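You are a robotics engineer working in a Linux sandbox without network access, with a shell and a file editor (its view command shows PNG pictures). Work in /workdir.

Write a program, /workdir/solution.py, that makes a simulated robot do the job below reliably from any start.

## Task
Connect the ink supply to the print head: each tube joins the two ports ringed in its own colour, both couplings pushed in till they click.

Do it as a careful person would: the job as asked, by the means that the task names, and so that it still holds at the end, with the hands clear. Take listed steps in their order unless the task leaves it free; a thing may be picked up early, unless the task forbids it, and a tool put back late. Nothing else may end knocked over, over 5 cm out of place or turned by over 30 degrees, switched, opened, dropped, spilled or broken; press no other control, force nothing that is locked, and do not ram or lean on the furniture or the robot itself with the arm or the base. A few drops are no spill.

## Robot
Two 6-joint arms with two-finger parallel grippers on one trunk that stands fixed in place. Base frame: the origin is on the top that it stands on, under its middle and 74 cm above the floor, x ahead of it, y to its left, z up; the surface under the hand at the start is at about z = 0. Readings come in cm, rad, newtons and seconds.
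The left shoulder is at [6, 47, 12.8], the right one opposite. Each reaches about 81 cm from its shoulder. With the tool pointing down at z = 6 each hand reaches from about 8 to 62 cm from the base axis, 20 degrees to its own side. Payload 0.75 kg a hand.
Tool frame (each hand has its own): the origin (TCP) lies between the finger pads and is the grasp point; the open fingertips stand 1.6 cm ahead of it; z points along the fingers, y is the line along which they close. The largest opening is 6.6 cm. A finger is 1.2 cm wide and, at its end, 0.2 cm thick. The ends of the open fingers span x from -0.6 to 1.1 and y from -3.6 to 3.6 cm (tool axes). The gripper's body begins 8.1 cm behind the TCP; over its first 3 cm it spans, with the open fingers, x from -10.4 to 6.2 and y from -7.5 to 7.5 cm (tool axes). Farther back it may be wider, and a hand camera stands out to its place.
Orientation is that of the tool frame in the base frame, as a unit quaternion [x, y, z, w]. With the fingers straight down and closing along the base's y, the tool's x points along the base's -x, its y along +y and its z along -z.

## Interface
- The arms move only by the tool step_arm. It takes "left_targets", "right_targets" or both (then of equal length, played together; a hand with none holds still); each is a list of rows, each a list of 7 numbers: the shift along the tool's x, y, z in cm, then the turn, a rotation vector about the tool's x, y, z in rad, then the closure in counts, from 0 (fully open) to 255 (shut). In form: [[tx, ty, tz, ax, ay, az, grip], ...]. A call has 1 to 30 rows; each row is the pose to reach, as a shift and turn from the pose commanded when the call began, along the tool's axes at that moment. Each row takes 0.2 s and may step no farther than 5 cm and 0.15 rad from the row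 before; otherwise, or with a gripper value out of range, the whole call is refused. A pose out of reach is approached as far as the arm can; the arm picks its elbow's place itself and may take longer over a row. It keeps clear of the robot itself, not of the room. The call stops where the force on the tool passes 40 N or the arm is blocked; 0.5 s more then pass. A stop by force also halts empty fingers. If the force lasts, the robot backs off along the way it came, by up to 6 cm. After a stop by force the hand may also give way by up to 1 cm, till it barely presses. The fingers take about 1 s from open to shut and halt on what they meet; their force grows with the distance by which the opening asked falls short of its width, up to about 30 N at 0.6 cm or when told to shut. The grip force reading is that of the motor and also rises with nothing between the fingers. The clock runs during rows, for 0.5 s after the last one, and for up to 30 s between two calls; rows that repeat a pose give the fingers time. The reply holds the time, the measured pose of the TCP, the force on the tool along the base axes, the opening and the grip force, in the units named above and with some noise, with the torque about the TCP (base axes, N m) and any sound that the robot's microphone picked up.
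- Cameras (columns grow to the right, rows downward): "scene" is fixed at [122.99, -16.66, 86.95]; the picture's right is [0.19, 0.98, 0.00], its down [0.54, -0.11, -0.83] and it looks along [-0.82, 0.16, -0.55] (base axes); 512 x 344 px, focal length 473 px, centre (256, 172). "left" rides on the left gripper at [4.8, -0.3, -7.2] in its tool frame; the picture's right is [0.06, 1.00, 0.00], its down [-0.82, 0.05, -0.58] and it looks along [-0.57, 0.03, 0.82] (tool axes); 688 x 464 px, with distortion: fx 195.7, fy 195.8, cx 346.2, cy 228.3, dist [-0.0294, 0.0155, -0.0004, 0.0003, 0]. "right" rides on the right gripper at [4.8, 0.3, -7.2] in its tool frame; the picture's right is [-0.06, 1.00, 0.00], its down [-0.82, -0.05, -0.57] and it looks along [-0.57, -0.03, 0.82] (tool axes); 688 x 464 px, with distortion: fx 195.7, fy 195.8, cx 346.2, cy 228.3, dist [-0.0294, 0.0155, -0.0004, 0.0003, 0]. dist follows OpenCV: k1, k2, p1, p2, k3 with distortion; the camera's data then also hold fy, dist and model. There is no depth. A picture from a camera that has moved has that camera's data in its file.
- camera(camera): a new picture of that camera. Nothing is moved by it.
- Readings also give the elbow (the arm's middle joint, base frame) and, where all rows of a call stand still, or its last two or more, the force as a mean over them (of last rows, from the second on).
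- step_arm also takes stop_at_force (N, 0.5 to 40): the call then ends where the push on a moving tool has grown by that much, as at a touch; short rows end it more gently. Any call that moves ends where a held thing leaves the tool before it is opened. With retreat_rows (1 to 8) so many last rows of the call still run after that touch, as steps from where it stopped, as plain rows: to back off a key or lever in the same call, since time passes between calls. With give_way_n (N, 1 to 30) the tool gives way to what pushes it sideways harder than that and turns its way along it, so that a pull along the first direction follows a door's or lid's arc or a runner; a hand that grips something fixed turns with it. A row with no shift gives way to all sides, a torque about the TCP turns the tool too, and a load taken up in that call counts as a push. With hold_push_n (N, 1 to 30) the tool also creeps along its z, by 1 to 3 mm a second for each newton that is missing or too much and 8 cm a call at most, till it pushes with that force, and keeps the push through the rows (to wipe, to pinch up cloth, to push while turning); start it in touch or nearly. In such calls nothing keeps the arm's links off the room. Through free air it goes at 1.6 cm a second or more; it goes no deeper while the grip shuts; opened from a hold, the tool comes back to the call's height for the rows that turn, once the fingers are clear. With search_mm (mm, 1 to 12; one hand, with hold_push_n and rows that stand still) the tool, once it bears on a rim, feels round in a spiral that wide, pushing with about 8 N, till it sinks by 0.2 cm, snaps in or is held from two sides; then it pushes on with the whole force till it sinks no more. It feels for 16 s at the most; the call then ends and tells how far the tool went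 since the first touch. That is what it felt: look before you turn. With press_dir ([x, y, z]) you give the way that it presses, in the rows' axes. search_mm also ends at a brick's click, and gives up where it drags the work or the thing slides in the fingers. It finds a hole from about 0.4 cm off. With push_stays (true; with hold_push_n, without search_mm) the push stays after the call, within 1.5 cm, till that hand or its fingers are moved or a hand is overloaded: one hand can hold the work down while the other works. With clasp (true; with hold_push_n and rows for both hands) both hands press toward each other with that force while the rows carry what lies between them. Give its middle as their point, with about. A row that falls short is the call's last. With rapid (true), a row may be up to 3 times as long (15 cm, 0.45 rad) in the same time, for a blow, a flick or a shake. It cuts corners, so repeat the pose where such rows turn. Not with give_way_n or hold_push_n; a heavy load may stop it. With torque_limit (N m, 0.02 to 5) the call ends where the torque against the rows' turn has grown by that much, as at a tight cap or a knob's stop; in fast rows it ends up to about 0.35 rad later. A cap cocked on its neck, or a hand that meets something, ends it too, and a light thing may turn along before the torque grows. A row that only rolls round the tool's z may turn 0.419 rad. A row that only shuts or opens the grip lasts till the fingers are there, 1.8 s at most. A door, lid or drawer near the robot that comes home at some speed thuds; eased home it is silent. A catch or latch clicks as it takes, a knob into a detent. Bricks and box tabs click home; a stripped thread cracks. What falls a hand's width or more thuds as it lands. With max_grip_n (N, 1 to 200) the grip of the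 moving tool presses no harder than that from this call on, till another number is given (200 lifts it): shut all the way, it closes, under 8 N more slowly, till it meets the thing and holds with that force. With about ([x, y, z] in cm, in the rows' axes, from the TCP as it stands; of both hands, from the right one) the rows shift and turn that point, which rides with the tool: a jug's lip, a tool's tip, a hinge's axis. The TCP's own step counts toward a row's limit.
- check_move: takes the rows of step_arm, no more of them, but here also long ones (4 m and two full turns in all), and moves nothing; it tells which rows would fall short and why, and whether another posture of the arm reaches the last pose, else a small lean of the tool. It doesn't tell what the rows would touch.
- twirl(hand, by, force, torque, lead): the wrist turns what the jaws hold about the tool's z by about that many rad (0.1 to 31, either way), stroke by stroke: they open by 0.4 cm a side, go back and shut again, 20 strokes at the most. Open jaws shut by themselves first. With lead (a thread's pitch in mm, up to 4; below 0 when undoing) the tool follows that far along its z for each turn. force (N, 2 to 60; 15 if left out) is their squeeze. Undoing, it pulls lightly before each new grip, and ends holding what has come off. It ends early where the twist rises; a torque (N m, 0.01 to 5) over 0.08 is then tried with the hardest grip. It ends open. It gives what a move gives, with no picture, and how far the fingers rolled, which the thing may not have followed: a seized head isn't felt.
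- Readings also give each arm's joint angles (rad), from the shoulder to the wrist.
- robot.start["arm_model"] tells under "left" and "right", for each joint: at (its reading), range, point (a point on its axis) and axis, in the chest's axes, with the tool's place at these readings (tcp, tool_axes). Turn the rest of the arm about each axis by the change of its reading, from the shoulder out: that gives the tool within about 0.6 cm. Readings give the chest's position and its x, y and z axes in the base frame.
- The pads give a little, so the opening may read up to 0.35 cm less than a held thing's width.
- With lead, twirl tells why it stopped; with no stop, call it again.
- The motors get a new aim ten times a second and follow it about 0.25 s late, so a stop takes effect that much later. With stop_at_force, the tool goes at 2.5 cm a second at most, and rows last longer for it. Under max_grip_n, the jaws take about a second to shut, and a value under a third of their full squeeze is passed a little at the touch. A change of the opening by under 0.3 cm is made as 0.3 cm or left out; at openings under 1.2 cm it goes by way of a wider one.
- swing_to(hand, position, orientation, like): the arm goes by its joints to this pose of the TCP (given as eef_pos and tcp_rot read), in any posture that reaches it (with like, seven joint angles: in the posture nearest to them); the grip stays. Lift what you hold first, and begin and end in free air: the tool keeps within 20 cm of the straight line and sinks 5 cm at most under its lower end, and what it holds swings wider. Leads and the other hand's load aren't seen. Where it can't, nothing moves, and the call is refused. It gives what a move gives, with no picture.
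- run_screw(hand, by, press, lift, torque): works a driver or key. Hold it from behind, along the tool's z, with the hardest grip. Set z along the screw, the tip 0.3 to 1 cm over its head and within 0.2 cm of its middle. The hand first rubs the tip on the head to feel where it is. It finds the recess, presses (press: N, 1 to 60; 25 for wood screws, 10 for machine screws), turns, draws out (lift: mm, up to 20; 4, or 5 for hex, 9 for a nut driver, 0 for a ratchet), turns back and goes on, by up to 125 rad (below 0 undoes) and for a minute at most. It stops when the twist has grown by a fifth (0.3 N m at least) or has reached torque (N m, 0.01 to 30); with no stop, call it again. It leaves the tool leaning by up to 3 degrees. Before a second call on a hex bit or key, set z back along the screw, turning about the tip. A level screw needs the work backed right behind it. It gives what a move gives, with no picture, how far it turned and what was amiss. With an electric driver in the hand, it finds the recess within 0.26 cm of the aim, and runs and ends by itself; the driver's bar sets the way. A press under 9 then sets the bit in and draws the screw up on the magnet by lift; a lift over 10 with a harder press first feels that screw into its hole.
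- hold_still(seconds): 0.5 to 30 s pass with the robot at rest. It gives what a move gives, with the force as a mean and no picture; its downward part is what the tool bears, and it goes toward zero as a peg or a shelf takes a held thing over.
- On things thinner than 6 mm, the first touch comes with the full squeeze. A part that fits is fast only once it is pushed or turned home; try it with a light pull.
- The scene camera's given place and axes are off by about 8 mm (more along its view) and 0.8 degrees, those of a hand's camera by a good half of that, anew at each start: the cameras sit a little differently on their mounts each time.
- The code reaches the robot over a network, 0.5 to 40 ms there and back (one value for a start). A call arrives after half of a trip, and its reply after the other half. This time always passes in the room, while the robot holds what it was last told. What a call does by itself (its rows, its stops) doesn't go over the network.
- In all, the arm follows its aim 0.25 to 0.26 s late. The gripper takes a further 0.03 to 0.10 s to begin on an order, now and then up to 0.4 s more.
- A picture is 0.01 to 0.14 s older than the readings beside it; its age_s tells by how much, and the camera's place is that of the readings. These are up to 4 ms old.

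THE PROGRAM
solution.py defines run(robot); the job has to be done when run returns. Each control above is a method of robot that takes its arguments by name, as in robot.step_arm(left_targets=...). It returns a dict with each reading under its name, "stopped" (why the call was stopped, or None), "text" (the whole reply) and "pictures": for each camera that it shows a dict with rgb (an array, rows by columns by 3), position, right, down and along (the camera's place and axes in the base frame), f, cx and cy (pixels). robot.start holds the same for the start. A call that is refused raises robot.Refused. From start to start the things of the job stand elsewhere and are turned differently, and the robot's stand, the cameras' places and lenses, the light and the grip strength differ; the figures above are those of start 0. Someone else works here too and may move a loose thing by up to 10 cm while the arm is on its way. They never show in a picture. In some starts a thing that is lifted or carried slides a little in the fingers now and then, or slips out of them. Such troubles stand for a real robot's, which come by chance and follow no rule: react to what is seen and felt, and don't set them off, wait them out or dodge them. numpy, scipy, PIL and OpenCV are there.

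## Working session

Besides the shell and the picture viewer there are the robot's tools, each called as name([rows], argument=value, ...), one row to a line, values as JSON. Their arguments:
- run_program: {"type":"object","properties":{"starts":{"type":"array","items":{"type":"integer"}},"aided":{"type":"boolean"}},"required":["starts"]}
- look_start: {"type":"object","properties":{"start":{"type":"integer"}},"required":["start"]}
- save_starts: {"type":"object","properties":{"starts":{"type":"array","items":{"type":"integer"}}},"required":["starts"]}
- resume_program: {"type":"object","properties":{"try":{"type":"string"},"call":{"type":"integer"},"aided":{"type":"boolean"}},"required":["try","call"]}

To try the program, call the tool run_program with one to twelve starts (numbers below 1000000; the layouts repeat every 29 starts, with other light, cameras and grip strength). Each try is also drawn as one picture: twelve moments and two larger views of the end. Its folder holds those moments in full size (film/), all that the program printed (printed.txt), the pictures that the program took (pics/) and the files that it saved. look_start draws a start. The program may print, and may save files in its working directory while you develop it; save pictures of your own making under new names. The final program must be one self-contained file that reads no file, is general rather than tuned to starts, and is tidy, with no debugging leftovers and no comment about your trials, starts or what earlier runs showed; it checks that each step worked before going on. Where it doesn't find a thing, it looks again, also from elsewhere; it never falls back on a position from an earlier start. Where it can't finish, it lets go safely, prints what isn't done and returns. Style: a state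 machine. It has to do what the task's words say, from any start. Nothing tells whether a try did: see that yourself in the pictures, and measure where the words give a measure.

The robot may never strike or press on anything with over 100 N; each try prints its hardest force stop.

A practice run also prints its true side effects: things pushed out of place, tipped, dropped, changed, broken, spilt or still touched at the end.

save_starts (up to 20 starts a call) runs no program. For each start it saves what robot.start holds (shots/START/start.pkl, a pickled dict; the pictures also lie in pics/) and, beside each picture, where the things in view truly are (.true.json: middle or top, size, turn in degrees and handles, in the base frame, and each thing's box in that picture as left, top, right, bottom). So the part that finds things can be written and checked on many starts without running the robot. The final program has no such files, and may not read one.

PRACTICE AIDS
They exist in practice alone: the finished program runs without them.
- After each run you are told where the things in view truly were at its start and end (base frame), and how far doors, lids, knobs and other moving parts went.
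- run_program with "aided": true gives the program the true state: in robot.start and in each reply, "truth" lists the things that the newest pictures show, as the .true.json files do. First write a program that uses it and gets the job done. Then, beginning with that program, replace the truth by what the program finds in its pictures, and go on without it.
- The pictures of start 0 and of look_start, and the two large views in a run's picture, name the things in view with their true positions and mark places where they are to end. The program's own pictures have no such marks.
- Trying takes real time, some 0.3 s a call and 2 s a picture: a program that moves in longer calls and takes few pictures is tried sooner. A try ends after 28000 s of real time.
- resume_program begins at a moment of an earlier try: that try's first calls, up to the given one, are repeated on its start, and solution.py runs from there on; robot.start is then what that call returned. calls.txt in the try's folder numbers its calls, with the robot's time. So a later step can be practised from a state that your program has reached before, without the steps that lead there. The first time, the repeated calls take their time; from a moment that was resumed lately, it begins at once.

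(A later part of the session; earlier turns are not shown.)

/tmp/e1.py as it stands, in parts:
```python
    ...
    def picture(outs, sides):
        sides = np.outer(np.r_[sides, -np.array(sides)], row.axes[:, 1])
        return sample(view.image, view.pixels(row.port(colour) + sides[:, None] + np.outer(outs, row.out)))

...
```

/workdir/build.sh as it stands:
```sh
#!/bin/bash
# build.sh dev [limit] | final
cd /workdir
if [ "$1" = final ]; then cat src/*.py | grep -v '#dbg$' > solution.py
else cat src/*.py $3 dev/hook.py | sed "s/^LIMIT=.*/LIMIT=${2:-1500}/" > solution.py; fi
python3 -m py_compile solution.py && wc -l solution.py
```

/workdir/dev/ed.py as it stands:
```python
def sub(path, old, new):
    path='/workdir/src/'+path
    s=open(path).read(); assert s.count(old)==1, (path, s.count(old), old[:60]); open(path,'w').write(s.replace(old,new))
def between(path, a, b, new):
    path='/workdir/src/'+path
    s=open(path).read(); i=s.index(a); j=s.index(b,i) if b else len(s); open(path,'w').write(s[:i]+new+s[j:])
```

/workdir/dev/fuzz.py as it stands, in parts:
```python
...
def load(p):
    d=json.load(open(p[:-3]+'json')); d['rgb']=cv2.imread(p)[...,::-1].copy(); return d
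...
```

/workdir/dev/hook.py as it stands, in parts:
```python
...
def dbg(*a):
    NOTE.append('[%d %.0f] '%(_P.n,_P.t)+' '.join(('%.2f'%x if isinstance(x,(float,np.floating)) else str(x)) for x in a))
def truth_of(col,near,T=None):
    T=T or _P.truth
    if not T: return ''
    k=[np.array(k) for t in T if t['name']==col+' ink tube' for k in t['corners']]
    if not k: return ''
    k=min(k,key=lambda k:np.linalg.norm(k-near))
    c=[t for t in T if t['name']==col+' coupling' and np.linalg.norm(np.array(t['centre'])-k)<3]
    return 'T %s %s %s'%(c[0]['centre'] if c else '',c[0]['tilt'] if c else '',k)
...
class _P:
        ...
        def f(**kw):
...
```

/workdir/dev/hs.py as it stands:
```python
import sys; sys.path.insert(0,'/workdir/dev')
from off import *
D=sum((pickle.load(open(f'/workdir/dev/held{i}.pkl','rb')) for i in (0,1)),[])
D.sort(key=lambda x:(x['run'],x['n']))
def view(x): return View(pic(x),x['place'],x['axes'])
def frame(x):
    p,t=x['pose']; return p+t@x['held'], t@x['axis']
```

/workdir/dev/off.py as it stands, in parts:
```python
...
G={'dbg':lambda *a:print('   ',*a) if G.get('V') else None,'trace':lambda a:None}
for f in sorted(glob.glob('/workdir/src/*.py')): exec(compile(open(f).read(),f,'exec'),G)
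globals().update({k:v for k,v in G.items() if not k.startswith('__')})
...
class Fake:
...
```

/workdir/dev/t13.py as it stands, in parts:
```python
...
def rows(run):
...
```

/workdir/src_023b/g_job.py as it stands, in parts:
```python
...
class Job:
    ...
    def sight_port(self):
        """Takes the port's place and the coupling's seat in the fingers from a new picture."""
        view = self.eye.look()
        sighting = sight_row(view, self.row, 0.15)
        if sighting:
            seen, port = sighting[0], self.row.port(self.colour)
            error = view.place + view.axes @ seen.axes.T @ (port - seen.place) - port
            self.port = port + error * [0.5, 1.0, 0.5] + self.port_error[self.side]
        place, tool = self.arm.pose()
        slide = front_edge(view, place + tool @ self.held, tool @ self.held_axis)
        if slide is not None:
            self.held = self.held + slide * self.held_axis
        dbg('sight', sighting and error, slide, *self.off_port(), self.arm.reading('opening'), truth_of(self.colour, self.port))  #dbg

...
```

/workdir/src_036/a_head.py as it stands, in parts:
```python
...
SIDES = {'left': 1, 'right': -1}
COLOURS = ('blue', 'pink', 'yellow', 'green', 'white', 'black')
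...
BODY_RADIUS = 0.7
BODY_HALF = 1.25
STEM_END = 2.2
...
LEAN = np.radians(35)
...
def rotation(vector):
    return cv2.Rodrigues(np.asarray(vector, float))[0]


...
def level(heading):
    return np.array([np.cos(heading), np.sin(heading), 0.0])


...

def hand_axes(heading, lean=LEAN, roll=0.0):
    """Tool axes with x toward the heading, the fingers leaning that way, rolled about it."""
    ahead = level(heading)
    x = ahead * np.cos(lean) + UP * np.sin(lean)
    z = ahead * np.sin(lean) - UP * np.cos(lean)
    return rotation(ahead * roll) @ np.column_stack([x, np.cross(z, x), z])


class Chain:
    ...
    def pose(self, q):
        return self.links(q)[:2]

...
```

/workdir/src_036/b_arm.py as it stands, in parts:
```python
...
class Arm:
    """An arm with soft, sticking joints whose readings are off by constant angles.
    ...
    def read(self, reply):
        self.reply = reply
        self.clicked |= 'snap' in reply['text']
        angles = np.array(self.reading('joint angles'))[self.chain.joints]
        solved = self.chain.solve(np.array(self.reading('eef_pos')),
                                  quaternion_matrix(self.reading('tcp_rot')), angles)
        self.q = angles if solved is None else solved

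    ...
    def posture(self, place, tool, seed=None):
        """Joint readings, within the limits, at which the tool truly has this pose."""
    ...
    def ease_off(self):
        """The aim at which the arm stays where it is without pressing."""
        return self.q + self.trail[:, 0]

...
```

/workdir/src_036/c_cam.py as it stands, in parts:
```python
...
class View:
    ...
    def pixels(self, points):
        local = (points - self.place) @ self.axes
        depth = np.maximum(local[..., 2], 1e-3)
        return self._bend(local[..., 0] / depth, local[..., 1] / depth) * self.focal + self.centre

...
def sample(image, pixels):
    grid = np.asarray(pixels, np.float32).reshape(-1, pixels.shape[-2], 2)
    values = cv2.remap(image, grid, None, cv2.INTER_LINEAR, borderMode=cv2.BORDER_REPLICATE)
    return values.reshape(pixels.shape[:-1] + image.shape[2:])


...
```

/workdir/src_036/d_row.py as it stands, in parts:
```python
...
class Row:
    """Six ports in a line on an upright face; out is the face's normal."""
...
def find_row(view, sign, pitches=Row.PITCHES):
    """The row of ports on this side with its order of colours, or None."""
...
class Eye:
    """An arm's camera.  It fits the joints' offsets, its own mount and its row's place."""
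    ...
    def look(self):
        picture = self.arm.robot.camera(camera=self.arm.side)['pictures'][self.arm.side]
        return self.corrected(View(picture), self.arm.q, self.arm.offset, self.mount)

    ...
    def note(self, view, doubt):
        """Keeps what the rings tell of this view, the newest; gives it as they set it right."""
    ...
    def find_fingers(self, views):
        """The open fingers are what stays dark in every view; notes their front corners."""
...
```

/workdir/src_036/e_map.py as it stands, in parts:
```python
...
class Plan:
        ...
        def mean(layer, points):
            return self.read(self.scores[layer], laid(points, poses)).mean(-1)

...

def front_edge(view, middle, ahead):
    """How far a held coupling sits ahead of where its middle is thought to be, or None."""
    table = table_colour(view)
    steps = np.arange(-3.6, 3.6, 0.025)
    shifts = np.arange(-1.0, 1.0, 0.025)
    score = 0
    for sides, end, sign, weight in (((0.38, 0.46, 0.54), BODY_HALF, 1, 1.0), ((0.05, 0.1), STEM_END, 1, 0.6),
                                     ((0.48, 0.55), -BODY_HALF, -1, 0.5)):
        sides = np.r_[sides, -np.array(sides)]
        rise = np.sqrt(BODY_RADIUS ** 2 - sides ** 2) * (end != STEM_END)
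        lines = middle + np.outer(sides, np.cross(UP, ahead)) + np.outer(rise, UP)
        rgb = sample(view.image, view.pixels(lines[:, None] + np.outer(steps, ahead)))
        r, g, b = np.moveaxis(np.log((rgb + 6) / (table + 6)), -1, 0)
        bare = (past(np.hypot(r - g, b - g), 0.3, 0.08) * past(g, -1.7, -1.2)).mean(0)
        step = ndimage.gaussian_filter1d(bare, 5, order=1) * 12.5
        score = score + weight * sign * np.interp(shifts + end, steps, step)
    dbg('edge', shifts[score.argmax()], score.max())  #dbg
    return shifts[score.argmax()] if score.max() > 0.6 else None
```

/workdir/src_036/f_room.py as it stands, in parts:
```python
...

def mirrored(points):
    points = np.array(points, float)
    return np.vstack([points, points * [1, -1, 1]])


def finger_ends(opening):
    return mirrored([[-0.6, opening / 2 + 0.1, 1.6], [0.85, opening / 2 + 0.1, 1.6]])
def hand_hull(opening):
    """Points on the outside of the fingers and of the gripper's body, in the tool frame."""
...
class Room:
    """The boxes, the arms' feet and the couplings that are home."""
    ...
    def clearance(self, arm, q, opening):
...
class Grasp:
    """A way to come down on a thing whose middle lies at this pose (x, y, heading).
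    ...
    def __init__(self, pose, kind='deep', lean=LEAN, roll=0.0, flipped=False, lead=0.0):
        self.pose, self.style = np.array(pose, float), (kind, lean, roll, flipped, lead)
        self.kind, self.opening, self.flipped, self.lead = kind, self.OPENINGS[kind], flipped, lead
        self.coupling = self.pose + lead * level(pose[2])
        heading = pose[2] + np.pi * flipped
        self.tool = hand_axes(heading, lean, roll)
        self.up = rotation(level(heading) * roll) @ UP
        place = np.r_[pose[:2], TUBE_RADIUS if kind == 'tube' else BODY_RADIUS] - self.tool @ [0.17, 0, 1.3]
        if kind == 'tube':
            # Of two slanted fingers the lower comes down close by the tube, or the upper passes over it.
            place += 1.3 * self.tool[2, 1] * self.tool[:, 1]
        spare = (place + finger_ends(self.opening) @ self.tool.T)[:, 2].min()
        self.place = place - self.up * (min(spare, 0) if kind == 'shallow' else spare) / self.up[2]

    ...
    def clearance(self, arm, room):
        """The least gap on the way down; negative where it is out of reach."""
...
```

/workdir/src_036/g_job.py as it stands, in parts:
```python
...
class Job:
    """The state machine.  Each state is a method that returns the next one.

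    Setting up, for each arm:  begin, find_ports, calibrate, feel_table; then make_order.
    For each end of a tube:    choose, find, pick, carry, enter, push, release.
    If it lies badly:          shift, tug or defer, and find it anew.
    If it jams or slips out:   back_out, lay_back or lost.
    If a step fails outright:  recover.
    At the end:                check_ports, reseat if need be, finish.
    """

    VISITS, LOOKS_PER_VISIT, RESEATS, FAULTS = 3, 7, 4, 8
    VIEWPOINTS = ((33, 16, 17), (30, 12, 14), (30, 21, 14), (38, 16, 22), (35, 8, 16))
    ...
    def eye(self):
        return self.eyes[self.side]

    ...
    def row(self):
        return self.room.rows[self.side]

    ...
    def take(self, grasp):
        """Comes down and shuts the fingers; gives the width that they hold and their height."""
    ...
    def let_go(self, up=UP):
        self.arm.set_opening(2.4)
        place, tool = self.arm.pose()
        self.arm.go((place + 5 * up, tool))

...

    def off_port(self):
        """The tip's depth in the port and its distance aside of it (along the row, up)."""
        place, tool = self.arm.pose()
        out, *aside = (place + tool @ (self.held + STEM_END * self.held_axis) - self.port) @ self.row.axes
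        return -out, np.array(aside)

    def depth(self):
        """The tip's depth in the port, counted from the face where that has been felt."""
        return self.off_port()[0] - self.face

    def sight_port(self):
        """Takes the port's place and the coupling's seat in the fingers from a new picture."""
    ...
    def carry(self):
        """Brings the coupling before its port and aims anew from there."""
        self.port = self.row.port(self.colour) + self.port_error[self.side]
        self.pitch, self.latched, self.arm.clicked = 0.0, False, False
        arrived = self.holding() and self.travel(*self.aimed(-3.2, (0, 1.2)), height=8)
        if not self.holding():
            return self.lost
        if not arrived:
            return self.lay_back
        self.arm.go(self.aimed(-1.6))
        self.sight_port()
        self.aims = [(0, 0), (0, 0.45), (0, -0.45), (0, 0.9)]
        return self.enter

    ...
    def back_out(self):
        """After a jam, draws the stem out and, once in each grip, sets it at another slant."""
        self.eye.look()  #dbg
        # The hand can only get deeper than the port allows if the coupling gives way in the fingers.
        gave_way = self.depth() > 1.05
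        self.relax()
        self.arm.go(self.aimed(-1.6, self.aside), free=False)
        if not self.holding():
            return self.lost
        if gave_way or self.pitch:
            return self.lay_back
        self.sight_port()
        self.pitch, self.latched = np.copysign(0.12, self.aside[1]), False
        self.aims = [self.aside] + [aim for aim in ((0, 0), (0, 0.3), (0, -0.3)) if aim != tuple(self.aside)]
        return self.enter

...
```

```bash
cd /workdir && cat > /tmp/e.py <<'E'
exec(open('/workdir/dev/hs.py').read())
d,P=load('037_start7022')
arms={s:Arm(Fake(d),s) for s in SIDES}; room=Room(arms.values())
for sh in (0,5):
  room.rows={'left':Row([16.0,15+sh,0],3.8,list(COLOURS)),'right':Row([16.0,-16.5+sh,0],4.5,list(COLOURS))}
  for side,arm in arms.items():
    for lean in (35,45,50,55,60):
        o=[]
        for port in room.rows[side].ports[[0,2,5]]:
            tool=hand_axes(np.pi,np.radians(lean)); ax=tool.T@level(np.pi); held=np.array([0.2,0,1.02])
            for dep in (0.9,-3.2):
                place=port+[-dep,0,0]-tool@(held+2.2*ax); q=arm.posture(place,tool)
                body=place+hand_hull(1.3)[1]@tool.T
                o.append('none' if q is None else '%.1f(q4 %.2f)'%(room.clearance(arm,q,1.3),q[4]))
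        print(sh,side,lean,'low %.1f at x %.0f'%(body[:,2].min(),body[body[:,2].argmin(),0]-4.1),*o)
E
python3 /tmp/e.py; grep -n "def pick" -A32 src/g_job.py; grep -n "def sight_port" -A16 src/g_job.py
```

```text
0 left 35 low 6.6 at x 33 0.6(q4 1.44) 4.7(q4 1.52) 0.6(q4 1.36) 4.7(q4 1.44) 0.6(q4 1.31) 4.7(q4 1.38)
0 left 45 low 3.8 at x 34 0.5(q4 1.56) 3.3(q4 1.65) 0.5(q4 1.49) 3.3(q4 1.57) 0.5(q4 1.44) 3.3(q4 1.51)
0 left 50 low 2.4 at x 33 0.5(q4 1.62) 1.9(q4 1.71) 0.5(q4 1.55) 1.9(q4 1.64) 0.5(q4 1.50) 1.9(q4 1.58)
0 left 55 low 1.0 at x 33 0.5(q4 1.68) 0.5(q4 1.78) 0.5(q4 1.62) 0.5(q4 1.70) 0.5(q4 1.56) 0.5(q4 1.64)
0 left 60 low -0.4 at x 33 -0.9(q4 1.74) -0.9(q4 1.84) -0.9(q4 1.68) -0.9(q4 1.77) -0.9(q4 1.62) -0.9(q4 1.71)
0 right 35 low 6.6 at x 33 0.6(q4 1.31) 4.7(q4 1.37) 0.6(q4 1.33) 4.7(q4 1.40) 0.6(q4 1.45) 4.7(q4 1.52)
0 right 45 low 3.8 at x 34 0.5(q4 1.44) 3.3(q4 1.50) 0.5(q4 1.46) 3.3(q4 1.53) 0.5(q4 1.57) 3.3(q4 1.65)
0 right 50 low 2.4 at x 33 0.5(q4 1.50) 1.9(q4 1.57) 0.5(q4 1.52) 1.9(q4 1.60) 0.5(q4 1.62) 1.9(q4 1.72)
0 right 55 low 1.0 at x 33 0.5(q4 1.56) 0.5(q4 1.63) 0.5(q4 1.58) 0.5(q4 1.67) 0.5(q4 1.68) 0.5(q4 1.78)
0 right 60 low -0.4 at x 33 -0.9(q4 1.61) -0.9(q4 1.69) -0.9(q4 1.65) -0.9(q4 1.73) -0.9(q4 1.74) -0.9(q4 1.84)
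5 left 35 low 6.6 at x 33 0.6(q4 1.39) 4.7(q4 1.46) 0.6(q4 1.33) 4.7(q4 1.40) 0.6(q4 1.31) 4.7(q4 1.37)
5 left 45 low 3.8 at x 34 0.5(q4 1.51) 3.3(q4 1.59) 0.5(q4 1.46) 3.3(q4 1.54) 0.5(q4 1.43) 3.3(q4 1.50)
5 left 50 low 2.4 at x 33 0.5(q4 1.57) 1.9(q4 1.66) 0.5(q4 1.52) 1.9(q4 1.60) 0.5(q4 1.49) 1.9(q4 1.56)
5 left 55 low 1.0 at x 33 0.5(q4 1.64) 0.5(q4 1.72) 0.5(q4 1.59) 0.5(q4 1.67) 0.5(q4 1.55) 0.5(q4 1.63)
5 left 60 low -0.4 at x 33 -0.9(q4 1.70) -0.9(q4 1.79) -0.9(q4 1.65) -0.9(q4 1.73) -0.9(q4 1.61) -0.9(q4 1.69)
5 right 35 low 6.6 at x 33 0.6(q4 1.32) 4.7(q4 1.38) 0.6(q4 1.36) 4.7(q4 1.43) 0.6(q4 1.53) 4.7(q4 1.62)
5 right 45 low 3.8 at x 34 0.5(q4 1.44) 3.3(q4 1.52) 0.5(q4 1.49) 3.3(q4 1.56) 0.5(q4 1.64) 3.3(q4 1.74)
5 right 50 low 2.4 at x 33 0.5(q4 1.51) 1.9(q4 1.58) 0.5(q4 1.55) 1.9(q4 1.63) 0.5(q4 1.70) 1.9(q4 1.80)
5 right 55 low 1.0 at x 33 0.5(q4 1.57) 0.5(q4 1.65) 0.5(q4 1.61) 0.5(q4 1.70) 0.5(q4 1.75) 0.5(q4 1.86)
5 right 60 low -0.4 at x 33 -0.9(q4 1.63) -0.9(q4 1.71) -0.9(q4 1.67) -0.9(q4 1.76) -0.9(q4 1.81) -0.9(q4 1.92)
601:    def pick(self):
602-        """Takes the coupling deep between the fingers and notes how it sits there."""
603-        self.grasp = Grasp(self.pose)
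604-        if not self.hover(self.near_couplings):
605-            return self.find if self.looks % 2 else self.tug
606-        if self.end not in self.deferred and self.loose_riders():
607-            return self.defer
608-        choosy = self.looks < 5
609-        if choosy and self.overhung(self.AROUND, self.pose):
610-            return self.tug
611-        if choosy and self.plans[0].crowding(self.colour, self.pose) > 0.04:
612-            return self.shift
613-        width, height = self.take(self.grasp)
614-        if not 1.0 < width < 1.6 or (choosy and (width > 1.36 or height > 0.18)):
615-            self.let_go()
616-            return self.shift if width > 1.0 or self.looks % 2 == 0 else self.find
617-        place, tool = self.arm.pose()
618-        ahead = level(np.arctan2(tool[1, 0], tool[0, 0]))
619-        middle = place + ahead * ((np.r_[self.pose[:2], 0] - place) @ ahead)
620-        # The camera and the fingertips differ on where the table is; take the middle way.
621-        middle[2] = BODY_RADIUS + 0.05 + 0.5 * min(place[2] - self.grasp.place[2], self.arm.floor)
622-        middle += ahead * (front_edge(self.eye.look(), middle, ahead) or 0)
623-        self.held = tool.T @ (middle - place) * [1, 0, 1]
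624-        self.held_axis = tool.T @ ahead * [1, 0, 1]
625-        dbg('held', self.held, self.held_axis, truth_of(self.colour, middle))  #dbg
626-        self.lift()
627-        return self.carry
628-
629-    def defer(self):
630-        """Lets the tube that lies on this one go first, so that it is not dragged along."""
631-        rider = self.loose_riders()[0]
632-        self.order.sort(key=lambda colour: colour != rider)
633-        self.deferred.add(self.end)
383:    def sight_port(self):
384-        """Takes the port's place and the coupling's seat in the fingers from a new picture."""
385-        view, self.face = self.eye.look(), 0.0
386-        sighting = sight_row(view, self.row, 0.15)
387-        if sighting:
388-            seen, port = sighting[0], self.row.port(self.colour)
389-            error = view.place + view.axes @ seen.axes.T @ (port - seen.place) - port
390-            self.port = port + error * [0.5, 1.0, 0.5] + self.port_error[self.side]
391-        place, tool = self.arm.pose()
392-        slide = front_edge(view, place + tool @ self.held, tool @ self.held_axis)
393-        if slide is not None:
394-            self.held = self.held + slide * self.held_axis
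395-        dbg('sight', sighting and error, slide, *self.off_port(), self.arm.reading('opening'), truth_of(self.colour, self.port))  #dbg
396-
397-    def shove(self, force, rocks=(0, 0)):
398-        """Presses along the port's axis, rocking up and down about the tip by these degrees."""
399-        arm = self.arm
```

```bash
cd /workdir && grep -n "def mirrored" src/*.py && grep -n "def front_edge" src/*.py && python3 - <<'E'
import sys; sys.path.insert(0,'dev')
from ed import *
import glob,os
f=[os.path.basename(p) for p in glob.glob('src/*.py') if 'def front_edge' in open(p).read()][0]
g=[os.path.basename(p) for p in glob.glob('src/*.py') if 'def mirrored' in open(p).read()][0]
sub(g,'''def mirrored(points):
    points = np.array(points, float)
    return np.vstack([points, points * [1, -1, 1]])


''','')
sub('a_head.py','''def hand_axes(heading''','''def mirrored(points):
    points = np.array(points, float)
    return np.vstack([points, points * [1, -1, 1]])


def hand_axes(heading''')
sub(f,'''    return shifts[score.argmax()] if score.max() > 0.6 else None
''','''    return shifts[score.argmax()] if score.max() > 0.6 else None


def stem_dip(view, middle, ahead):
    """By what angle a held coupling points lower than it is thought to, told by its rims."""
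    rims = mirrored([[2.22, 0.03, 0.1], [2.22, 0.1, 0.1], [1.32, 0.1, 0.62], [1.32, 0.38, 0.5],
                     [1.32, 0.52, 0.35], [-1.3, 0.53, -0.35], [-1.3, 0.2, 0.4], [-2.06, 0.08, 0.2],
                     [-2.06, 0.26, -0.18]])
    light = cv2.GaussianBlur(np.log(view.image + 20), (0, 0), 0.8)
    edges = np.tanh(np.linalg.norm(np.gradient(light, axis=0), axis=-1) / 0.2)
    axes = hand_axes(np.arctan2(ahead[1], ahead[0]), np.arcsin(ahead[2])) * [1, -1, -1]
    shifts = np.array(list(itertools.product(np.arange(-0.5, 0.3, 0.025), (-0.08, 0, 0.08),
                                             np.arange(-0.3, 0.75, 0.1))))

    def fit(dip):
        points = middle + (shifts[:, None] + rims @ rotation([0, dip, 0]).T) @ axes.T
        return sample(edges, view.pixels(points)).mean(-1).max()

    return max(np.radians(np.arange(-20, 41, 2)), key=fit)
''')
sub(g,'''        self.kind, self.opening, self.flipped, self.lead = kind, self.OPENINGS[kind], flipped, lead
''','''        self.kind, self.lean, self.flipped, self.lead = kind, lean, flipped, lead
        self.opening = self.OPENINGS[kind]
''')
sub('g_job.py','''        """Takes the coupling deep between the fingers and notes how it sits there."""
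        self.grasp = Grasp(self.pose)
''','''        """Hovers over the coupling and sees whether it lies free."""
        self.grasp = Grasp(self.pose)
''')
between('g_job.py','''        width, height = self.take(self.grasp)
        if not 1.0 < width''','''        self.held = tool.T @ (middle - place) * [1, 0, 1]''','''        return self.grip

    def grip(self):
        """Takes the coupling deep between the fingers and notes how it sits there."""
        width, height = self.take(self.grasp)
        if not 1.0 < width < 1.6 or (self.looks < 5 and (width > 1.36 or height > 0.18)):
            self.let_go()
            return self.shift if width > 1.0 or self.looks % 2 == 0 else self.find
        place, tool = self.arm.pose()
        heading, dip = np.arctan2(tool[1, 0], tool[0, 0]), LEAN - self.grasp.lean
        middle = place + level(heading) * ((np.r_[self.grasp.pose[:2], 0] - place) @ level(heading))
        # The camera and the fingertips differ on where the table is; take the middle way.
        table = 0.05 + 0.5 * min(place[2] - self.grasp.place[2], self.arm.floor)
        middle[2] = table + BODY_RADIUS * np.cos(dip) + BODY_HALF * np.sin(dip)
        view, ahead = self.eye.look(), hand_axes(heading, -dip)[:, 0]
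        middle += ahead * (front_edge(view, middle, ahead) or 0)
        # A tube that rises behind it tips a coupling on its nose; the hand has to tip with it.
        seen_dip = np.clip(dip + stem_dip(view, middle, ahead), 0, LEAN)
        dbg('dip', np.degrees(dip), np.degrees(seen_dip))  #dbg
        if abs(seen_dip - dip) > 0.12 and self.looks <= self.LOOKS_PER_VISIT:
            self.let_go()
            self.looks += 1
            self.grasp = Grasp([*middle[:2], heading], lean=LEAN - seen_dip)
            return self.grip if self.grasp.clearance(self.arm, self.room) > 0.6 else self.shift
''')
sub('g_job.py','''        """Takes the port's place and the coupling's seat in the fingers from a new picture."""
''','''        """Takes the port's place and the coupling's seat in the fingers from a new picture, and gives it."""
''')
sub('g_job.py','''truth_of(self.colour, self.port))  #dbg

    def shove''','''truth_of(self.colour, self.port))  #dbg
        return view

    def shove''')
sub('g_job.py','''        self.sight_port()
        self.pitch, self.latched = np.copysign''','''        view = self.sight_port()
        place, tool = self.arm.pose()
        dbg('dip back', np.degrees(stem_dip(view, place + tool @ self.held, tool @ self.held_axis)))  #dbg
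        if stem_dip(view, place + tool @ self.held, tool @ self.held_axis) > 0.26:
            return self.lay_back
        self.pitch, self.latched = np.copysign''')
sub('g_job.py','choose, find, pick, carry','choose, find, pick, grip, carry')
E
sed -n '/def pick/,/def defer/p' src/g_job.py
cat > /tmp/f.py <<'E'
exec(open('/workdir/dev/hs.py').read())
cv2.setNumThreads(1)
k=int(sys.argv[1]); R={}
for i,x in enumerate(D):
    if i%2==k and (x['phase']!='carry' or x['res']!=('release',1) or i%10<2):
        v=view(x); m,a=frame(x); m=m+a*(front_edge(v,m,a) or 0)
        R[i]=np.degrees(stem_dip(v,m,a))
pickle.dump(R,open(f'/tmp/seat{k}.pkl','wb'))
E
cat > /tmp/g.py <<'E'
exec(open('/workdir/dev/hs.py').read())
import collections
R={}; [R.update(pickle.load(open(f'/tmp/seat{k}.pkl','rb'))) for k in (0,1)]
for ph in('pick','carry','back_out'):
  for ok in (True,False):
    print(ph,ok,sorted(collections.Counter(int(round(R[i])) for i,x in enumerate(D) if i in R and x['phase']==ph and (x['res'][0]=='release')==ok).items()))
print([(x['run'],x['n'],x['colour'],R[i]) for i,x in enumerate(D) if x['phase']=='pick' and x['res'][0]=='release' and R[i]>7])
E
export OMP_NUM_THREADS=1; time (python3 /tmp/f.py 0 & python3 /tmp/f.py 1; wait); python3 /tmp/g.py
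```

```text
src/f_room.py:5:def mirrored(points):
src/e_map.py:184:def front_edge(view, middle, ahead):
    def pick(self):
        """Hovers over the coupling and sees whether it lies free."""
        self.grasp = Grasp(self.pose)
        if not self.hover(self.near_couplings):
            return self.find if self.looks % 2 else self.tug
        if self.end not in self.deferred and self.loose_riders():
            return self.defer
        choosy = self.looks < 5
        if choosy and self.overhung(self.AROUND, self.pose):
            return self.tug
        if choosy and self.plans[0].crowding(self.colour, self.pose) > 0.04:
            return self.shift
        return self.grip

    def grip(self):
        """Takes the coupling deep between the fingers and notes how it sits there."""
        width, height = self.take(self.grasp)
        if not 1.0 < width < 1.6 or (self.looks < 5 and (width > 1.36 or height > 0.18)):
            self.let_go()
            return self.shift if width > 1.0 or self.looks % 2 == 0 else self.find
        place, tool = self.arm.pose()
        heading, dip = np.arctan2(tool[1, 0], tool[0, 0]), LEAN - self.grasp.lean
        middle = place + level(heading) * ((np.r_[self.grasp.pose[:2], 0] - place) @ level(heading))
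        # The camera and the fingertips differ on where the table is; take the middle way.
        table = 0.05 + 0.5 * min(place[2] - self.grasp.place[2], self.arm.floor)
        middle[2] = table + BODY_RADIUS * np.cos(dip) + BODY_HALF * np.sin(dip)
        view, ahead = self.eye.look(), hand_axes(heading, -dip)[:, 0]
        middle += ahead * (front_edge(view, middle, ahead) or 0)
        # A tube that rises behind it tips a coupling on its nose; the hand has to tip with it.
        seen_dip = np.clip(dip + stem_dip(view, middle, ahead), 0, LEAN)
        dbg('dip', np.degrees(dip), np.degrees(seen_dip))  #dbg
        if abs(seen_dip - dip) > 0.12 and self.looks <= self.LOOKS_PER_VISIT:
            self.let_go()
            self.looks += 1
            self.grasp = Grasp([*middle[:2], heading], lean=LEAN - seen_dip)
            return self.grip if self.grasp.clearance(self.arm, self.room) > 0.6 else self.shift
        self.held = tool.T @ (middle - place) * [1, 0, 1]
        self.held_axis = tool.T @ ahead * [1, 0, 1]
        dbg('held', self.held, self.held_axis, truth_of(self.colour, middle))  #dbg
        self.lift()
        return self.carry

    def defer(self):
pick True [(-4, 2), (-2, 40), (0, 144), (2, 235), (4, 241), (6, 98), (8, 16)]
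pick False [(-14, 1), (-2, 2), (0, 3), (2, 6), (4, 7), (6, 13), (8, 1), (12, 4), (18, 1), (22, 2)]
carry True [(-10, 2), (-8, 4), (-6, 5), (-4, 14), (-2, 39), (0, 53), (2, 25), (4, 16), (6, 1)]
carry False [(-4, 2), (-2, 7), (0, 12), (2, 2), (4, 2), (6, 4), (8, 4), (10, 2), (18, 1), (20, 1), (22, 1)]
back_out True [(-4, 2), (-2, 1), (0, 1), (2, 4), (4, 4), (6, 3), (8, 9), (10, 2), (12, 1), (16, 2)]
back_out False [(-16, 1), (-14, 1), (-8, 1), (-2, 1), (0, 1), (2, 3), (4, 4), (6, 1), (10, 1), (22, 2), (24, 1), (28, 2), (30, 1), (34, 1), (40, 3)]
[('024_start2012', 135, 'white', np.float64(8.0)), ('026_start3023', 215, 'white', np.float64(8.0)), ('026_start3025', 312, 'white', np.float64(8.0)), ('026_start3025', 444, 'yellow', np.float64(8.0)), ('026_start3031', 373, 'white', np.float64(8.0)), ('026_start3036', 336, 'white', np.float64(8.0)), ('030_start3024', 266, 'white', np.float64(8.0)), ('030_start3037', 322, 'white', np.float64(8.0)), ('031_start3041', 356, 'white', np.float64(8.0)), ('031_start3042', 258, 'white', np.float64(8.0)), ('031_start3046', 236, 'white', np.float64(8.0)), ('031_start3069', 226, 'white', np.float64(8.0)), ('032_start5005', 181, 'white', np.float64(8.0)), ('033_start6008', 155, 'white', np.float64(8.0)), ('033_start6011', 574, 'yellow', np.float64(8.0)), ('033_start6012', 265, 'white', np.float64(8.0))]
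real	0m33.697s
user	1m0.927s
sys	0m4.698s
```

```bash
cd /workdir && python3 - <<'E'
import sys; sys.path.insert(0,'dev')
from ed import *
sub('e_map.py','[[2.22, 0.03, 0.1], [2.22, 0.1, 0.1]','[[2.19, 0.03, 0.1], [2.19, 0.1, 0.1]')
sub('g_job.py','abs(seen_dip - dip) > 0.12','abs(seen_dip - dip) > 0.15')
between('g_job.py','''    def off_port(self):''','''    def depth(self):''','''    def in_hand(self):
        """The held coupling's middle and the way that it points."""
        place, tool = self.arm.pose()
        return place + tool @ self.held, tool @ self.held_axis

    def off_port(self):
        """The tip's depth in the port and its distance aside of it (along the row, up)."""
        middle, ahead = self.in_hand()
        out, *aside = (middle + STEM_END * ahead - self.port) @ self.row.axes
        return -out, np.array(aside)

''')
sub('g_job.py','''    def sight_port(self):
        """Takes the port's place and the coupling's seat in the fingers from a new picture, and gives it."""
        view, self.face = self.eye.look(), 0.0
''','''    def sight_port(self, view):
        """Takes the port's place and the coupling's seat in the fingers from the view."""
        self.face = 0.0
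''')
sub('g_job.py','''        place, tool = self.arm.pose()
        slide = front_edge(view, place + tool @ self.held, tool @ self.held_axis)
''','''        slide = front_edge(view, *self.in_hand())
''')
sub('g_job.py','''  #dbg
        return view
''','''  #dbg
''')
sub('g_job.py','''        self.sight_port()
        self.aims = [(0, 0), (0, 0.45)''','''        self.sight_port(self.eye.look())
        self.aims = [(0, 0), (0, 0.45)''')
between('g_job.py','''        if gave_way or self.pitch:''','''        self.pitch, self.latched = np.copysign''','''        view = self.eye.look()
        self.sight_port(view)
        dbg('dip back', np.degrees(stem_dip(view, *self.in_hand())))  #dbg
        if gave_way or self.pitch or stem_dip(view, *self.in_hand()) > 0.3:
            return self.lay_back
''')
E
sed -n '/def back_out/,/def release/p' src/g_job.py
cat > /tmp/mk.py <<'E'
import sys,re,base64,zlib; sys.path.insert(0,'/workdir/dev')
from off import *
run='037_start7022'; d,P=load(run)
N=[re.match(r'\[(\d+) (\d+)\] (.*)',l) for l in open(f'/workdir/runs/{run}/notes.txt')]; N=[(int(m[1]),m[3]) for m in N if m]
S=[(n,t.split()[1:]) for n,t in N if t.startswith('STATE')]
def state(n): return [s for k,s in S if k<n][-1]
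C={'start':{k:d['start'][k] for k in('arm_model','chest position')}}
for side in SIDES:
    arm=Arm(Fake(d),side); eye=Eye(arm); views=[]
    for l in P:
        st=state(l['n'])
        if l['side']!=side or st[0] not in('find_ports','calibrate'): continue
        if st[0]=='find_ports':
            v=look(eye,l); eye.row=find_row(v,arm.sign)
            if eye.row and eye.note(v,1.0): eye.fit()
        else:
            views.append(look(eye,l))
            if eye.note(views[-1],1.0): eye.fit()
    eye.find_fingers(views); eye.fit()
    C[side]=dict(offset=arm.offset,mount=eye.mount,row=(eye.row.place,eye.row.pitch,eye.row.colours),fingers=eye.fingers)
print([t for n,t in N if t.startswith(('table','touch'))][:6], [t for n,t in N if t.startswith('took')][:3])
open('/workdir/dev/x_7022.py','w').write('''
import base64, zlib, pickle
_C = pickle.loads(zlib.decompress(base64.b64decode(%r)))
def run(robot):
    robot.start.update(_C['start'])
    job = Job(robot)
    for side in SIDES:
        c = _C[side]; arm = job.arms[side]; arm.offset = c['offset']; eye = job.eyes[side] = Eye(arm)
        eye.mount, eye.fingers = c['mount'], c['fingers']; eye.row = job.room.rows[side] = Row(*c['row'])
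        job.edges[side] = 47.0; arm.aim = arm.ease_off(); arm.floor = FLOOR
    job.side = 'left'; job.order = list(COLOURS)
    job.room.home = set(itertools.product(SIDES, COLOURS)) - {('left', 'black')}
    job.begin = job.choose; job.check_ports = job.finish
    job.run()
FLOOR = -0.25
'''%base64.b64encode(zlib.compress(pickle.dumps(C))))
E
python3 /tmp/mk.py; sed -n '708,720p' runs/036_start7022/calls.txt | tr '\n' ';'
```

```text
    def back_out(self):
        """After a jam, draws the stem out and, once in each grip, sets it at another slant."""
        self.eye.look()  #dbg
        # The hand can only get deeper than the port allows if the coupling gives way in the fingers.
        gave_way = self.depth() > 1.05
        self.relax()
        self.arm.go(self.aimed(-1.6, self.aside), free=False)
        if not self.holding():
            return self.lost
        view = self.eye.look()
        self.sight_port(view)
        dbg('dip back', np.degrees(stem_dip(view, *self.in_hand())))  #dbg
        if gave_way or self.pitch or stem_dip(view, *self.in_hand()) > 0.3:
            return self.lay_back
        self.pitch, self.latched = np.copysign(0.12, self.aside[1]), False
        self.aims = [self.aside] + [aim for aim in ((0, 0), (0, 0.3), (0, -0.3)) if aim != tuple(self.aside)]
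        return self.enter

    def release(self):
["table {'left': np.float64(46.09533012861441)}", 'touch [ 0.02  0.11 -0.21] stopped in row 9 (left hand): the force on the tool changed by as much [-0.9, 1.6, -0.6]', 'touch [ 0.05  0.02 -0.22] stopped in row 8 (left hand): the force on the tool changed by as much [-3.1, 1.5, -0.7]', "table {'left': np.float64(46.09533012861441), 'right': np.float64(46.73347886078791)}", 'touch [-0.02 -0.    0.14] stopped in row 6 (right hand): the force on the tool changed by as muc [-1.5, -1.6, 2.2]', 'touch [-0.08  0.03  0.23] stopped in row 5 (right hand): the force on the tool changed by as muc [-3.2, -2.0, -2.2]'] ['took -0.11 1.26 33.00 [-0.07 -0.01  0.08]', 'took -0.02 1.26 33.10 [-0.12  0.06  0.17]', 'took -0.03 0.25 32.90 [-0.12  0.08 -0.24]']
708 932.8 s step_arm;709 936.3 s step_arm;710 936.3 s camera;711 937.9 s step_arm;712 937.9 s camera;713 942.5 s step_arm;714 942.5 s camera;715 943.9 s step_arm;716 944.9 s step_arm;717 946.0 s step_arm;718 946.7 s step_arm;719 946.7 s camera;720 948.2 s step_arm;
```

```bash
cd /workdir && sed -i 's/^FLOOR = .*/FLOOR = -0.22/' dev/x_7022.py && ./build.sh dev 1300 dev/x_7022.py
```

```text
1842 solution.py
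```

resume_program(try="036_start7022", call=712, aided=true)

```text
start 7022: the program ran to its end; ended at 1003 s after 53 calls; force stops 0; side effects: none; picture: runs/038_start7022/film.png
truly, at the start (base frame, cm): yellow ink tube middle [41.7, 6.3, 0.3]; yellow coupling middle [42.9, -20.0, 0.7], turned -177.0 degrees; yellow coupling middle [40.6, 32.5, 0.7], turned 2.0 degrees; black ink tube middle [34.5, -13.6, 0.3]; black coupling middle [31.4, -39.2, 0.7], turned -176.0 degrees; black coupling middle [38.7, 12.1, 0.7], turned 3.0 degrees; green ink tube middle [34.0, 6.7, 0.5]; green coupling middle [37.5, -19.0, 0.7], turned -163.0 degrees; green coupling middle [34.4, 32.9, 0.7], turned 3.0 degrees; pink ink tube middle [31.2, -2.5, 0.4]; pink coupling middle [34.9, -28.2, 0.7], turned -170.0 degrees; pink coupling middle [30.5, 23.7, 0.7], turned 3.0 degrees; white ink tube middle [26.4, 12.1, 0.3]; white coupling middle [27.3, -14.1, 0.7], turned -9.0 degrees; white coupling middle [25.4, 38.4, 0.7], turned 2.0 degrees; blue ink tube middle [24.5, -6.5, 0.3]
truly, at the end (base frame, cm): yellow ink tube middle [26.9, 5.1, 2.8]; yellow coupling middle [17.2, -14.2, 4.0], turned -88.0 degrees; yellow coupling middle [17.3, 24.4, 4.0], turned -95.0 degrees; black ink tube middle [27.2, -9.3, 2.3]; black coupling middle [17.2, -27.7, 4.0], turned 132.0 degrees; black coupling middle [17.2, 9.3, 3.9], turned 76.0 degrees; green ink tube middle [28.2, 5.7, 2.3]; green coupling middle [17.2, -5.3, 4.0], turned 91.0 degrees; green coupling middle [17.2, 20.7, 4.0], turned 90.0 degrees; pink ink tube middle [29.6, -6.4, 1.5]; pink coupling middle [17.2, -18.8, 4.0], turned 91.0 degrees; pink coupling middle [17.2, 5.5, 4.0],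 turned 73.0 degrees; white ink tube middle [29.8, 1.6, 1.7]; white coupling middle [17.2, -9.8, 4.0], turned -90.0 degrees; white coupling middle [17.2, 13.1, 4.0], turned -89.0 degrees; blue ink tube middle [25.5, -3.2, 1.7]
calls 53 sim 1003.4 real 140 cpu 1
```

```bash
cd /workdir && cut -c1-200 runs/038_start7022/notes.txt
```

```text
[0 0] STATE choose left None
[0 0] STATE find left black
[4 941] found [33.45 13.28  1.42]
[4 941] STATE pick left black
[6 946] close [33.66 13.8   1.47] [0.21 0.52 0.05] 0.00
[6 946] STATE grip left black
[8 949] touch [-0.02 -0.01 -0.39] stopped in row 7 (left hand): the force on the tool changed by as much [2.5, -2.5, -0.4]
[10 951] took -0.19 1.26 32.70 [-0.33  0.16 -0.41]
[11 951] edge -0.17 0.80
[11 951] dip 0.00 20.00
[13 953] STATE grip left black
[15 957] touch [-0.26  0.14 -0.3 ] stopped in row 6 (left hand): the force on the tool changed by as much [-0.3, 0.4, -0.6]
[17 958] took -0.09 1.26 32.80 [-0.35  0.07 -0.31]
[18 958] edge 0.13 1.03
[18 958] dip 20.00 26.00
[18 958] held [0.46 0.   0.58] [0.83 0.   0.56] T [33.6, 14.5, 1.2] 62 [33.4 12.7  2.1]
[19 960] STATE carry left black
[22 966] edge -0.12 1.48
[22 966] sight [ 0.01  0.03 -0.15] -0.12 -1.74 [-0.1   0.13] 1.26 T [19.8, 9.2, 4.1] 82 [21.8  9.2  4.4]
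[22 966] STATE enter left black
[23 967] near -0.68 [-0.05 -0.08] [ -1.58  -4.3   -3.25   4.33  -3.92 -11.73   2.48  13.5   12.     4.47   5.07   2.06]
[24 968] near -0.52 [ 0.   -0.11] [ -1.07  -5.77  -2.44   4.33  -4.27 -10.76   2.48  13.82  12.01   4.47   5.07   2.39]
[25 969] near -0.26 [-0.    0.03] [ -0.48  -3.88  -5.02   4.33  -1.65 -10.76   2.48  13.47  11.98   4.47   5.06   2.39]
[27 971] shove 6 0.14 [-0.07  0.23] [-0.13 -0.   -0.36] [12.9, -10.1, -3.7]   T [17.9, 9.2, 4.2] 84 [20.   9.2  4.4]
[28 974] round 0.15 0.16 [-0.01  0.17] T [17.9, 9.3, 4.1] 86 [20.   9.3  4.3]
[29 975] shove 6 0.26 [-0.02  0.14] [-0.19 -0.01  0.54] [15.5, -13.4, -5.9]   T [17.8, 9.3, 4.1] 86 [19.9  9.3  4.3]
[29 975] STATE push left black
[30 976] shove 8 0.30 [-0.03  0.15] [-0.   -0.01  0.72] [16.4, -10.6, -6.4]   T [17.7, 9.3, 4.1] 86 [19.8  9.4  4.3]
[31 977] shove 10 0.31 [-0.03  0.16] [-0.   -0.01  0.72] [18.8, -10.7, -7.5]   T [17.7, 9.3, 4.1] 86 [19.8  9.4  4.3]
[32 978] shove 12 0.35 [-0.01  0.17] [-0.   -0.01  0.72] [20.6, -9.3, -8.5]   T [17.7, 9.3, 4.1] 86 [19.8  9.4  4.3]
[33 979] shove 14 0.38 [-0.01  0.16] [ 0.11 -0.11  0.68] [26.1, -12.7, -7.3]   T [17.7, 9.3, 4.2] 86 [19.7  9.4  4.3]
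[34 981] shove 13 0.44 [-0.02  0.42] [-0.03  4.61  0.33] [14.6, 2.5, -5.1]   T [17.6, 9.3, 4.2] 83 [19.7  9.4  4.5]
[35 983] shove 13 0.51 [0.01 0.26] [ 0.52 -5.57  0.92] [28.2, -17.6, -8.4]   T [17.6, 9.3, 4.5] 76 [19.7  9.4  4.9]
[35 983] STATE back_out left black
[39 985] edge -0.15 1.49
[39 985] sight [ 0.05 -0.03 -0.1 ] -0.15 -1.97 [-0.11  0.15] 1.26 T [20.0, 9.2, 4.2] 84 [22.1  9.2  4.4]
[39 985] dip back 4.00
[39 985] STATE enter left black
[40 986] near -0.98 [-0.25  0.27] [ 0.66 -3.62 -5.02  3.67 -2.53 -8.63  1.89 13.55 11.98  4.47  4.68  2.06]
[41 987] near -0.46 [-0.02  0.03] [ 1.02 -2.24 -7.35  3.67 -0.5  -7.75  1.99 13.21 11.97  4.47  4.27  2.33]
[43 989] shove 6 0.08 [0.04 0.18] [-0.    0.02 -0.1 ] [11.9, -7.0, -6.7]   T [17.9, 9.3, 3.9] 94 [20.   9.3  3.7]
[44 992] round 0.15 0.10 [0.04 0.16] T [17.9, 9.3, 3.9] 94 [20.   9.3  3.7]
[45 993] shove 6 0.19 [0.03 0.16] [0.02 0.23 0.28] [13.4, -8.2, -5.3]   T [17.8, 9.3, 3.9] 94 [19.9  9.3  3.7]
[45 993] STATE push left black
[46 994] shove 8 0.26 [0.06 0.18] [-0.02  0.23  0.18] [19.3, -12.6, -5.4]   T [17.7, 9.3, 3.9] 94 [19.8  9.3  3.7]
[47 995] shove 10 0.31 [0.05 0.19] [0.37 0.14 0.52] [21.5, -12.4, -7.6]   T [17.7, 9.3, 3.9] 94 [19.8  9.4  3.7]
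[48 996] shove 12 0.38 [0.04 0.2 ] [0.33 0.14 0.41] [22.0, -11.0, -7.3]   T [17.6, 9.3, 3.9] 94 [19.7  9.4  3.7]
[49 997] shove 14 0.75 [0.04 0.23] [ 0.3   0.04 -0.06] [27.5, -14.9, -3.9] SNAP  T [17.2, 9.3, 3.9] 93 [19.3  9.3  3.8]
[49 997] STATE release left black
[52 1000] HOME ('left', 'black') T [17.2, 9.3, 3.9] 92 [19.3  9.3  3.9]
[52 1000] STATE choose left black
[52 1000] STATE finish left black
```

```bash
cd /workdir && python3 - <<'E'
import sys; sys.path.insert(0,'dev')
from ed import *
sub('g_job.py','abs(seen_dip - dip) > 0.15 and','abs(seen_dip - dip) > (0.09 if dip else 0.15) and')
E
./build.sh dev 1600 dev/x_7022.py; sed -n '768,775p;817,823p;936,942p' runs/036_start7022/calls.txt | tr '\n' ';'
```

```text
1842 solution.py
768 1010.9 s step_arm;769 1015.9 s step_arm;770 1015.9 s camera;771 1017.7 s step_arm;772 1017.7 s camera;773 1023.6 s step_arm;774 1023.6 s camera;775 1025.2 s step_arm;817 1089.9 s step_arm;818 1089.9 s camera;819 1091.7 s step_arm;820 1091.7 s camera;821 1098.4 s step_arm;822 1098.5 s camera;823 1100.4 s step_arm;936 1280.8 s step_arm;937 1280.8 s camera;938 1282.6 s step_arm;939 1282.6 s camera;940 1289.2 s step_arm;941 1289.2 s camera;942 1291.4 s step_arm;
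```

resume_program(try="036_start7022", call=712, aided=true)

```text
start 7022: the program ran to its end; ended at 1057 s after 91 calls; force stops 0; side effects: none; picture: runs/039_start7022/film.png
truly, at the start (base frame, cm): yellow ink tube middle [41.7, 6.3, 0.3]; yellow coupling middle [42.9, -20.0, 0.7], turned -177.0 degrees; yellow coupling middle [40.6, 32.5, 0.7], turned 2.0 degrees; black ink tube middle [34.5, -13.6, 0.3]; black coupling middle [31.4, -39.2, 0.7], turned -176.0 degrees; black coupling middle [38.7, 12.1, 0.7], turned 3.0 degrees; green ink tube middle [34.0, 6.7, 0.5]; green coupling middle [37.5, -19.0, 0.7], turned -163.0 degrees; green coupling middle [34.4, 32.9, 0.7], turned 3.0 degrees; pink ink tube middle [31.2, -2.5, 0.4]; pink coupling middle [34.9, -28.2, 0.7], turned -170.0 degrees; pink coupling middle [30.5, 23.7, 0.7], turned 3.0 degrees; white ink tube middle [26.4, 12.1, 0.3]; white coupling middle [27.3, -14.1, 0.7], turned -9.0 degrees; white coupling middle [25.4, 38.4, 0.7], turned 2.0 degrees; blue ink tube middle [24.5, -6.5, 0.3]
truly, at the end (base frame, cm): yellow ink tube middle [26.9, 5.1, 3.2]; yellow coupling middle [17.2, -14.2, 4.0], turned -88.0 degrees; yellow coupling middle [17.3, 24.4, 4.0], turned -95.0 degrees; black ink tube middle [27.1, -8.9, 2.3]; black coupling middle [17.2, -27.7, 4.0], turned 135.0 degrees; black coupling middle [17.2, 9.3, 4.0], turned -88.0 degrees; green ink tube middle [28.3, 5.7, 2.6]; green coupling middle [17.2, -5.3, 4.0], turned 91.0 degrees; green coupling middle [17.2, 20.7, 4.0], turned 89.0 degrees; pink ink tube middle [29.6, -6.3, 1.5]; pink coupling middle [17.2, -18.8, 4.0], turned 91.0 degrees; pink coupling middle [17.2, 5.5, 4.0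], turned 73.0 degrees; white ink tube middle [29.8, 1.7, 1.8]; white coupling middle [17.2, -9.8, 4.0], turned -90.0 degrees; white coupling middle [17.2, 13.1, 4.0], turned -89.0 degrees; blue ink tube middle [25.5, -3.2, 1.6]
calls 91 sim 1057.2 real 247 cpu 2
```

resume_program(try="036_start7022", call=772, aided=true)

```text
start 7022: the program ran to its end; ended at 1444 s after 307 calls; force stops 0; side effects: none; picture: runs/040_start7022/film.png
truly, at the start (base frame, cm): yellow ink tube middle [41.7, 6.3, 0.3]; yellow coupling middle [42.9, -20.0, 0.7], turned -177.0 degrees; yellow coupling middle [40.6, 32.5, 0.7], turned 2.0 degrees; black ink tube middle [34.5, -13.6, 0.3]; black coupling middle [31.4, -39.2, 0.7], turned -176.0 degrees; black coupling middle [38.7, 12.1, 0.7], turned 3.0 degrees; green ink tube middle [34.0, 6.7, 0.5]; green coupling middle [37.5, -19.0, 0.7], turned -163.0 degrees; green coupling middle [34.4, 32.9, 0.7], turned 3.0 degrees; pink ink tube middle [31.2, -2.5, 0.4]; pink coupling middle [34.9, -28.2, 0.7], turned -170.0 degrees; pink coupling middle [30.5, 23.7, 0.7], turned 3.0 degrees; white ink tube middle [26.4, 12.1, 0.3]; white coupling middle [27.3, -14.1, 0.7], turned -9.0 degrees; white coupling middle [25.4, 38.4, 0.7], turned 2.0 degrees; blue ink tube middle [24.5, -6.5, 0.3]
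truly, at the end (base frame, cm): yellow ink tube middle [26.9, 5.1, 2.8]; yellow coupling middle [17.2, -14.2, 4.0], turned -87.0 degrees; yellow coupling middle [17.3, 24.4, 4.0], turned -97.0 degrees; black ink tube middle [27.1, -9.3, 2.3]; black coupling middle [17.2, -27.7, 4.0], turned 161.0 degrees; black coupling middle [17.2, 9.3, 3.9], turned -79.0 degrees; green ink tube middle [28.3, 5.7, 2.3]; green coupling middle [17.2, -5.3, 4.0], turned 91.0 degrees; green coupling middle [17.2, 20.7, 4.0], turned 88.0 degrees; pink ink tube middle [29.6, -6.4, 1.5]; pink coupling middle [17.2, -18.8, 4.0], turned 92.0 degrees; pink coupling middle [17.2, 5.5, 4.0], turned 66.0 degrees; white ink tube middle [29.8, 1.5, 1.6]; white coupling middle [17.2, -9.8, 4.0], turned -91.0 degrees; white coupling middle [17.2, 13.1, 4.0], turned -89.0 degrees; blue ink tube middle [25.5, -3.2, 1.6]
calls 307 sim 1443.7 real 981 cpu 6
```

resume_program(try="036_start7022", call=939, aided=true)

```text
start 7022: the program ran to its end; ended at 1582 s after 219 calls; force stops 0; side effects: none; picture: runs/041_start7022/film.png
truly, at the start (base frame, cm): yellow ink tube middle [41.7, 6.3, 0.3]; yellow coupling middle [42.9, -20.0, 0.7], turned -177.0 degrees; yellow coupling middle [40.6, 32.5, 0.7], turned 2.0 degrees; black ink tube middle [34.5, -13.6, 0.3]; black coupling middle [31.4, -39.2, 0.7], turned -176.0 degrees; black coupling middle [38.7, 12.1, 0.7], turned 3.0 degrees; green ink tube middle [34.0, 6.7, 0.5]; green coupling middle [37.5, -19.0, 0.7], turned -163.0 degrees; green coupling middle [34.4, 32.9, 0.7], turned 3.0 degrees; pink ink tube middle [31.2, -2.5, 0.4]; pink coupling middle [34.9, -28.2, 0.7], turned -170.0 degrees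; pink coupling middle [30.5, 23.7, 0.7], turned 3.0 degrees; white ink tube middle [26.4, 12.1, 0.3]; white coupling middle [27.3, -14.1, 0.7], turned -9.0 degrees; white coupling middle [25.4, 38.4, 0.7], turned 2.0 degrees; blue ink tube middle [24.5, -6.5, 0.3]
truly, at the end (base frame, cm): yellow ink tube middle [26.9, 5.1, 2.9]; yellow coupling middle [17.2, -14.2, 4.0], turned -87.0 degrees; yellow coupling middle [17.3, 24.4, 4.0], turned -98.0 degrees; black ink tube middle [26.8, -9.0, 2.4]; black coupling middle [17.2, -27.7, 4.0], turned 166.0 degrees; black coupling middle [17.3, 9.3, 3.9], turned -87.0 degrees; green ink tube middle [28.3, 5.6, 2.3]; green coupling middle [17.2, -5.3, 4.0], turned 91.0 degrees; green coupling middle [17.2, 20.7, 4.0], turned 88.0 degrees; pink ink tube middle [29.6, -6.4, 1.5]; pink coupling middle [17.2, -18.8, 4.0], turned 92.0 degrees; pink coupling middle [17.2, 5.5, 4.0], turned 65.0 degrees; white ink tube middle [29.8, 1.5, 1.7]; white coupling middle [17.2, -9.8, 4.0], turned -91.0 degrees; white coupling middle [17.2, 13.1, 4.0], turned -89.0 degrees; blue ink tube middle [25.5, -3.2, 1.6]
calls 219 sim 1582.0 real 709 cpu 5
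```

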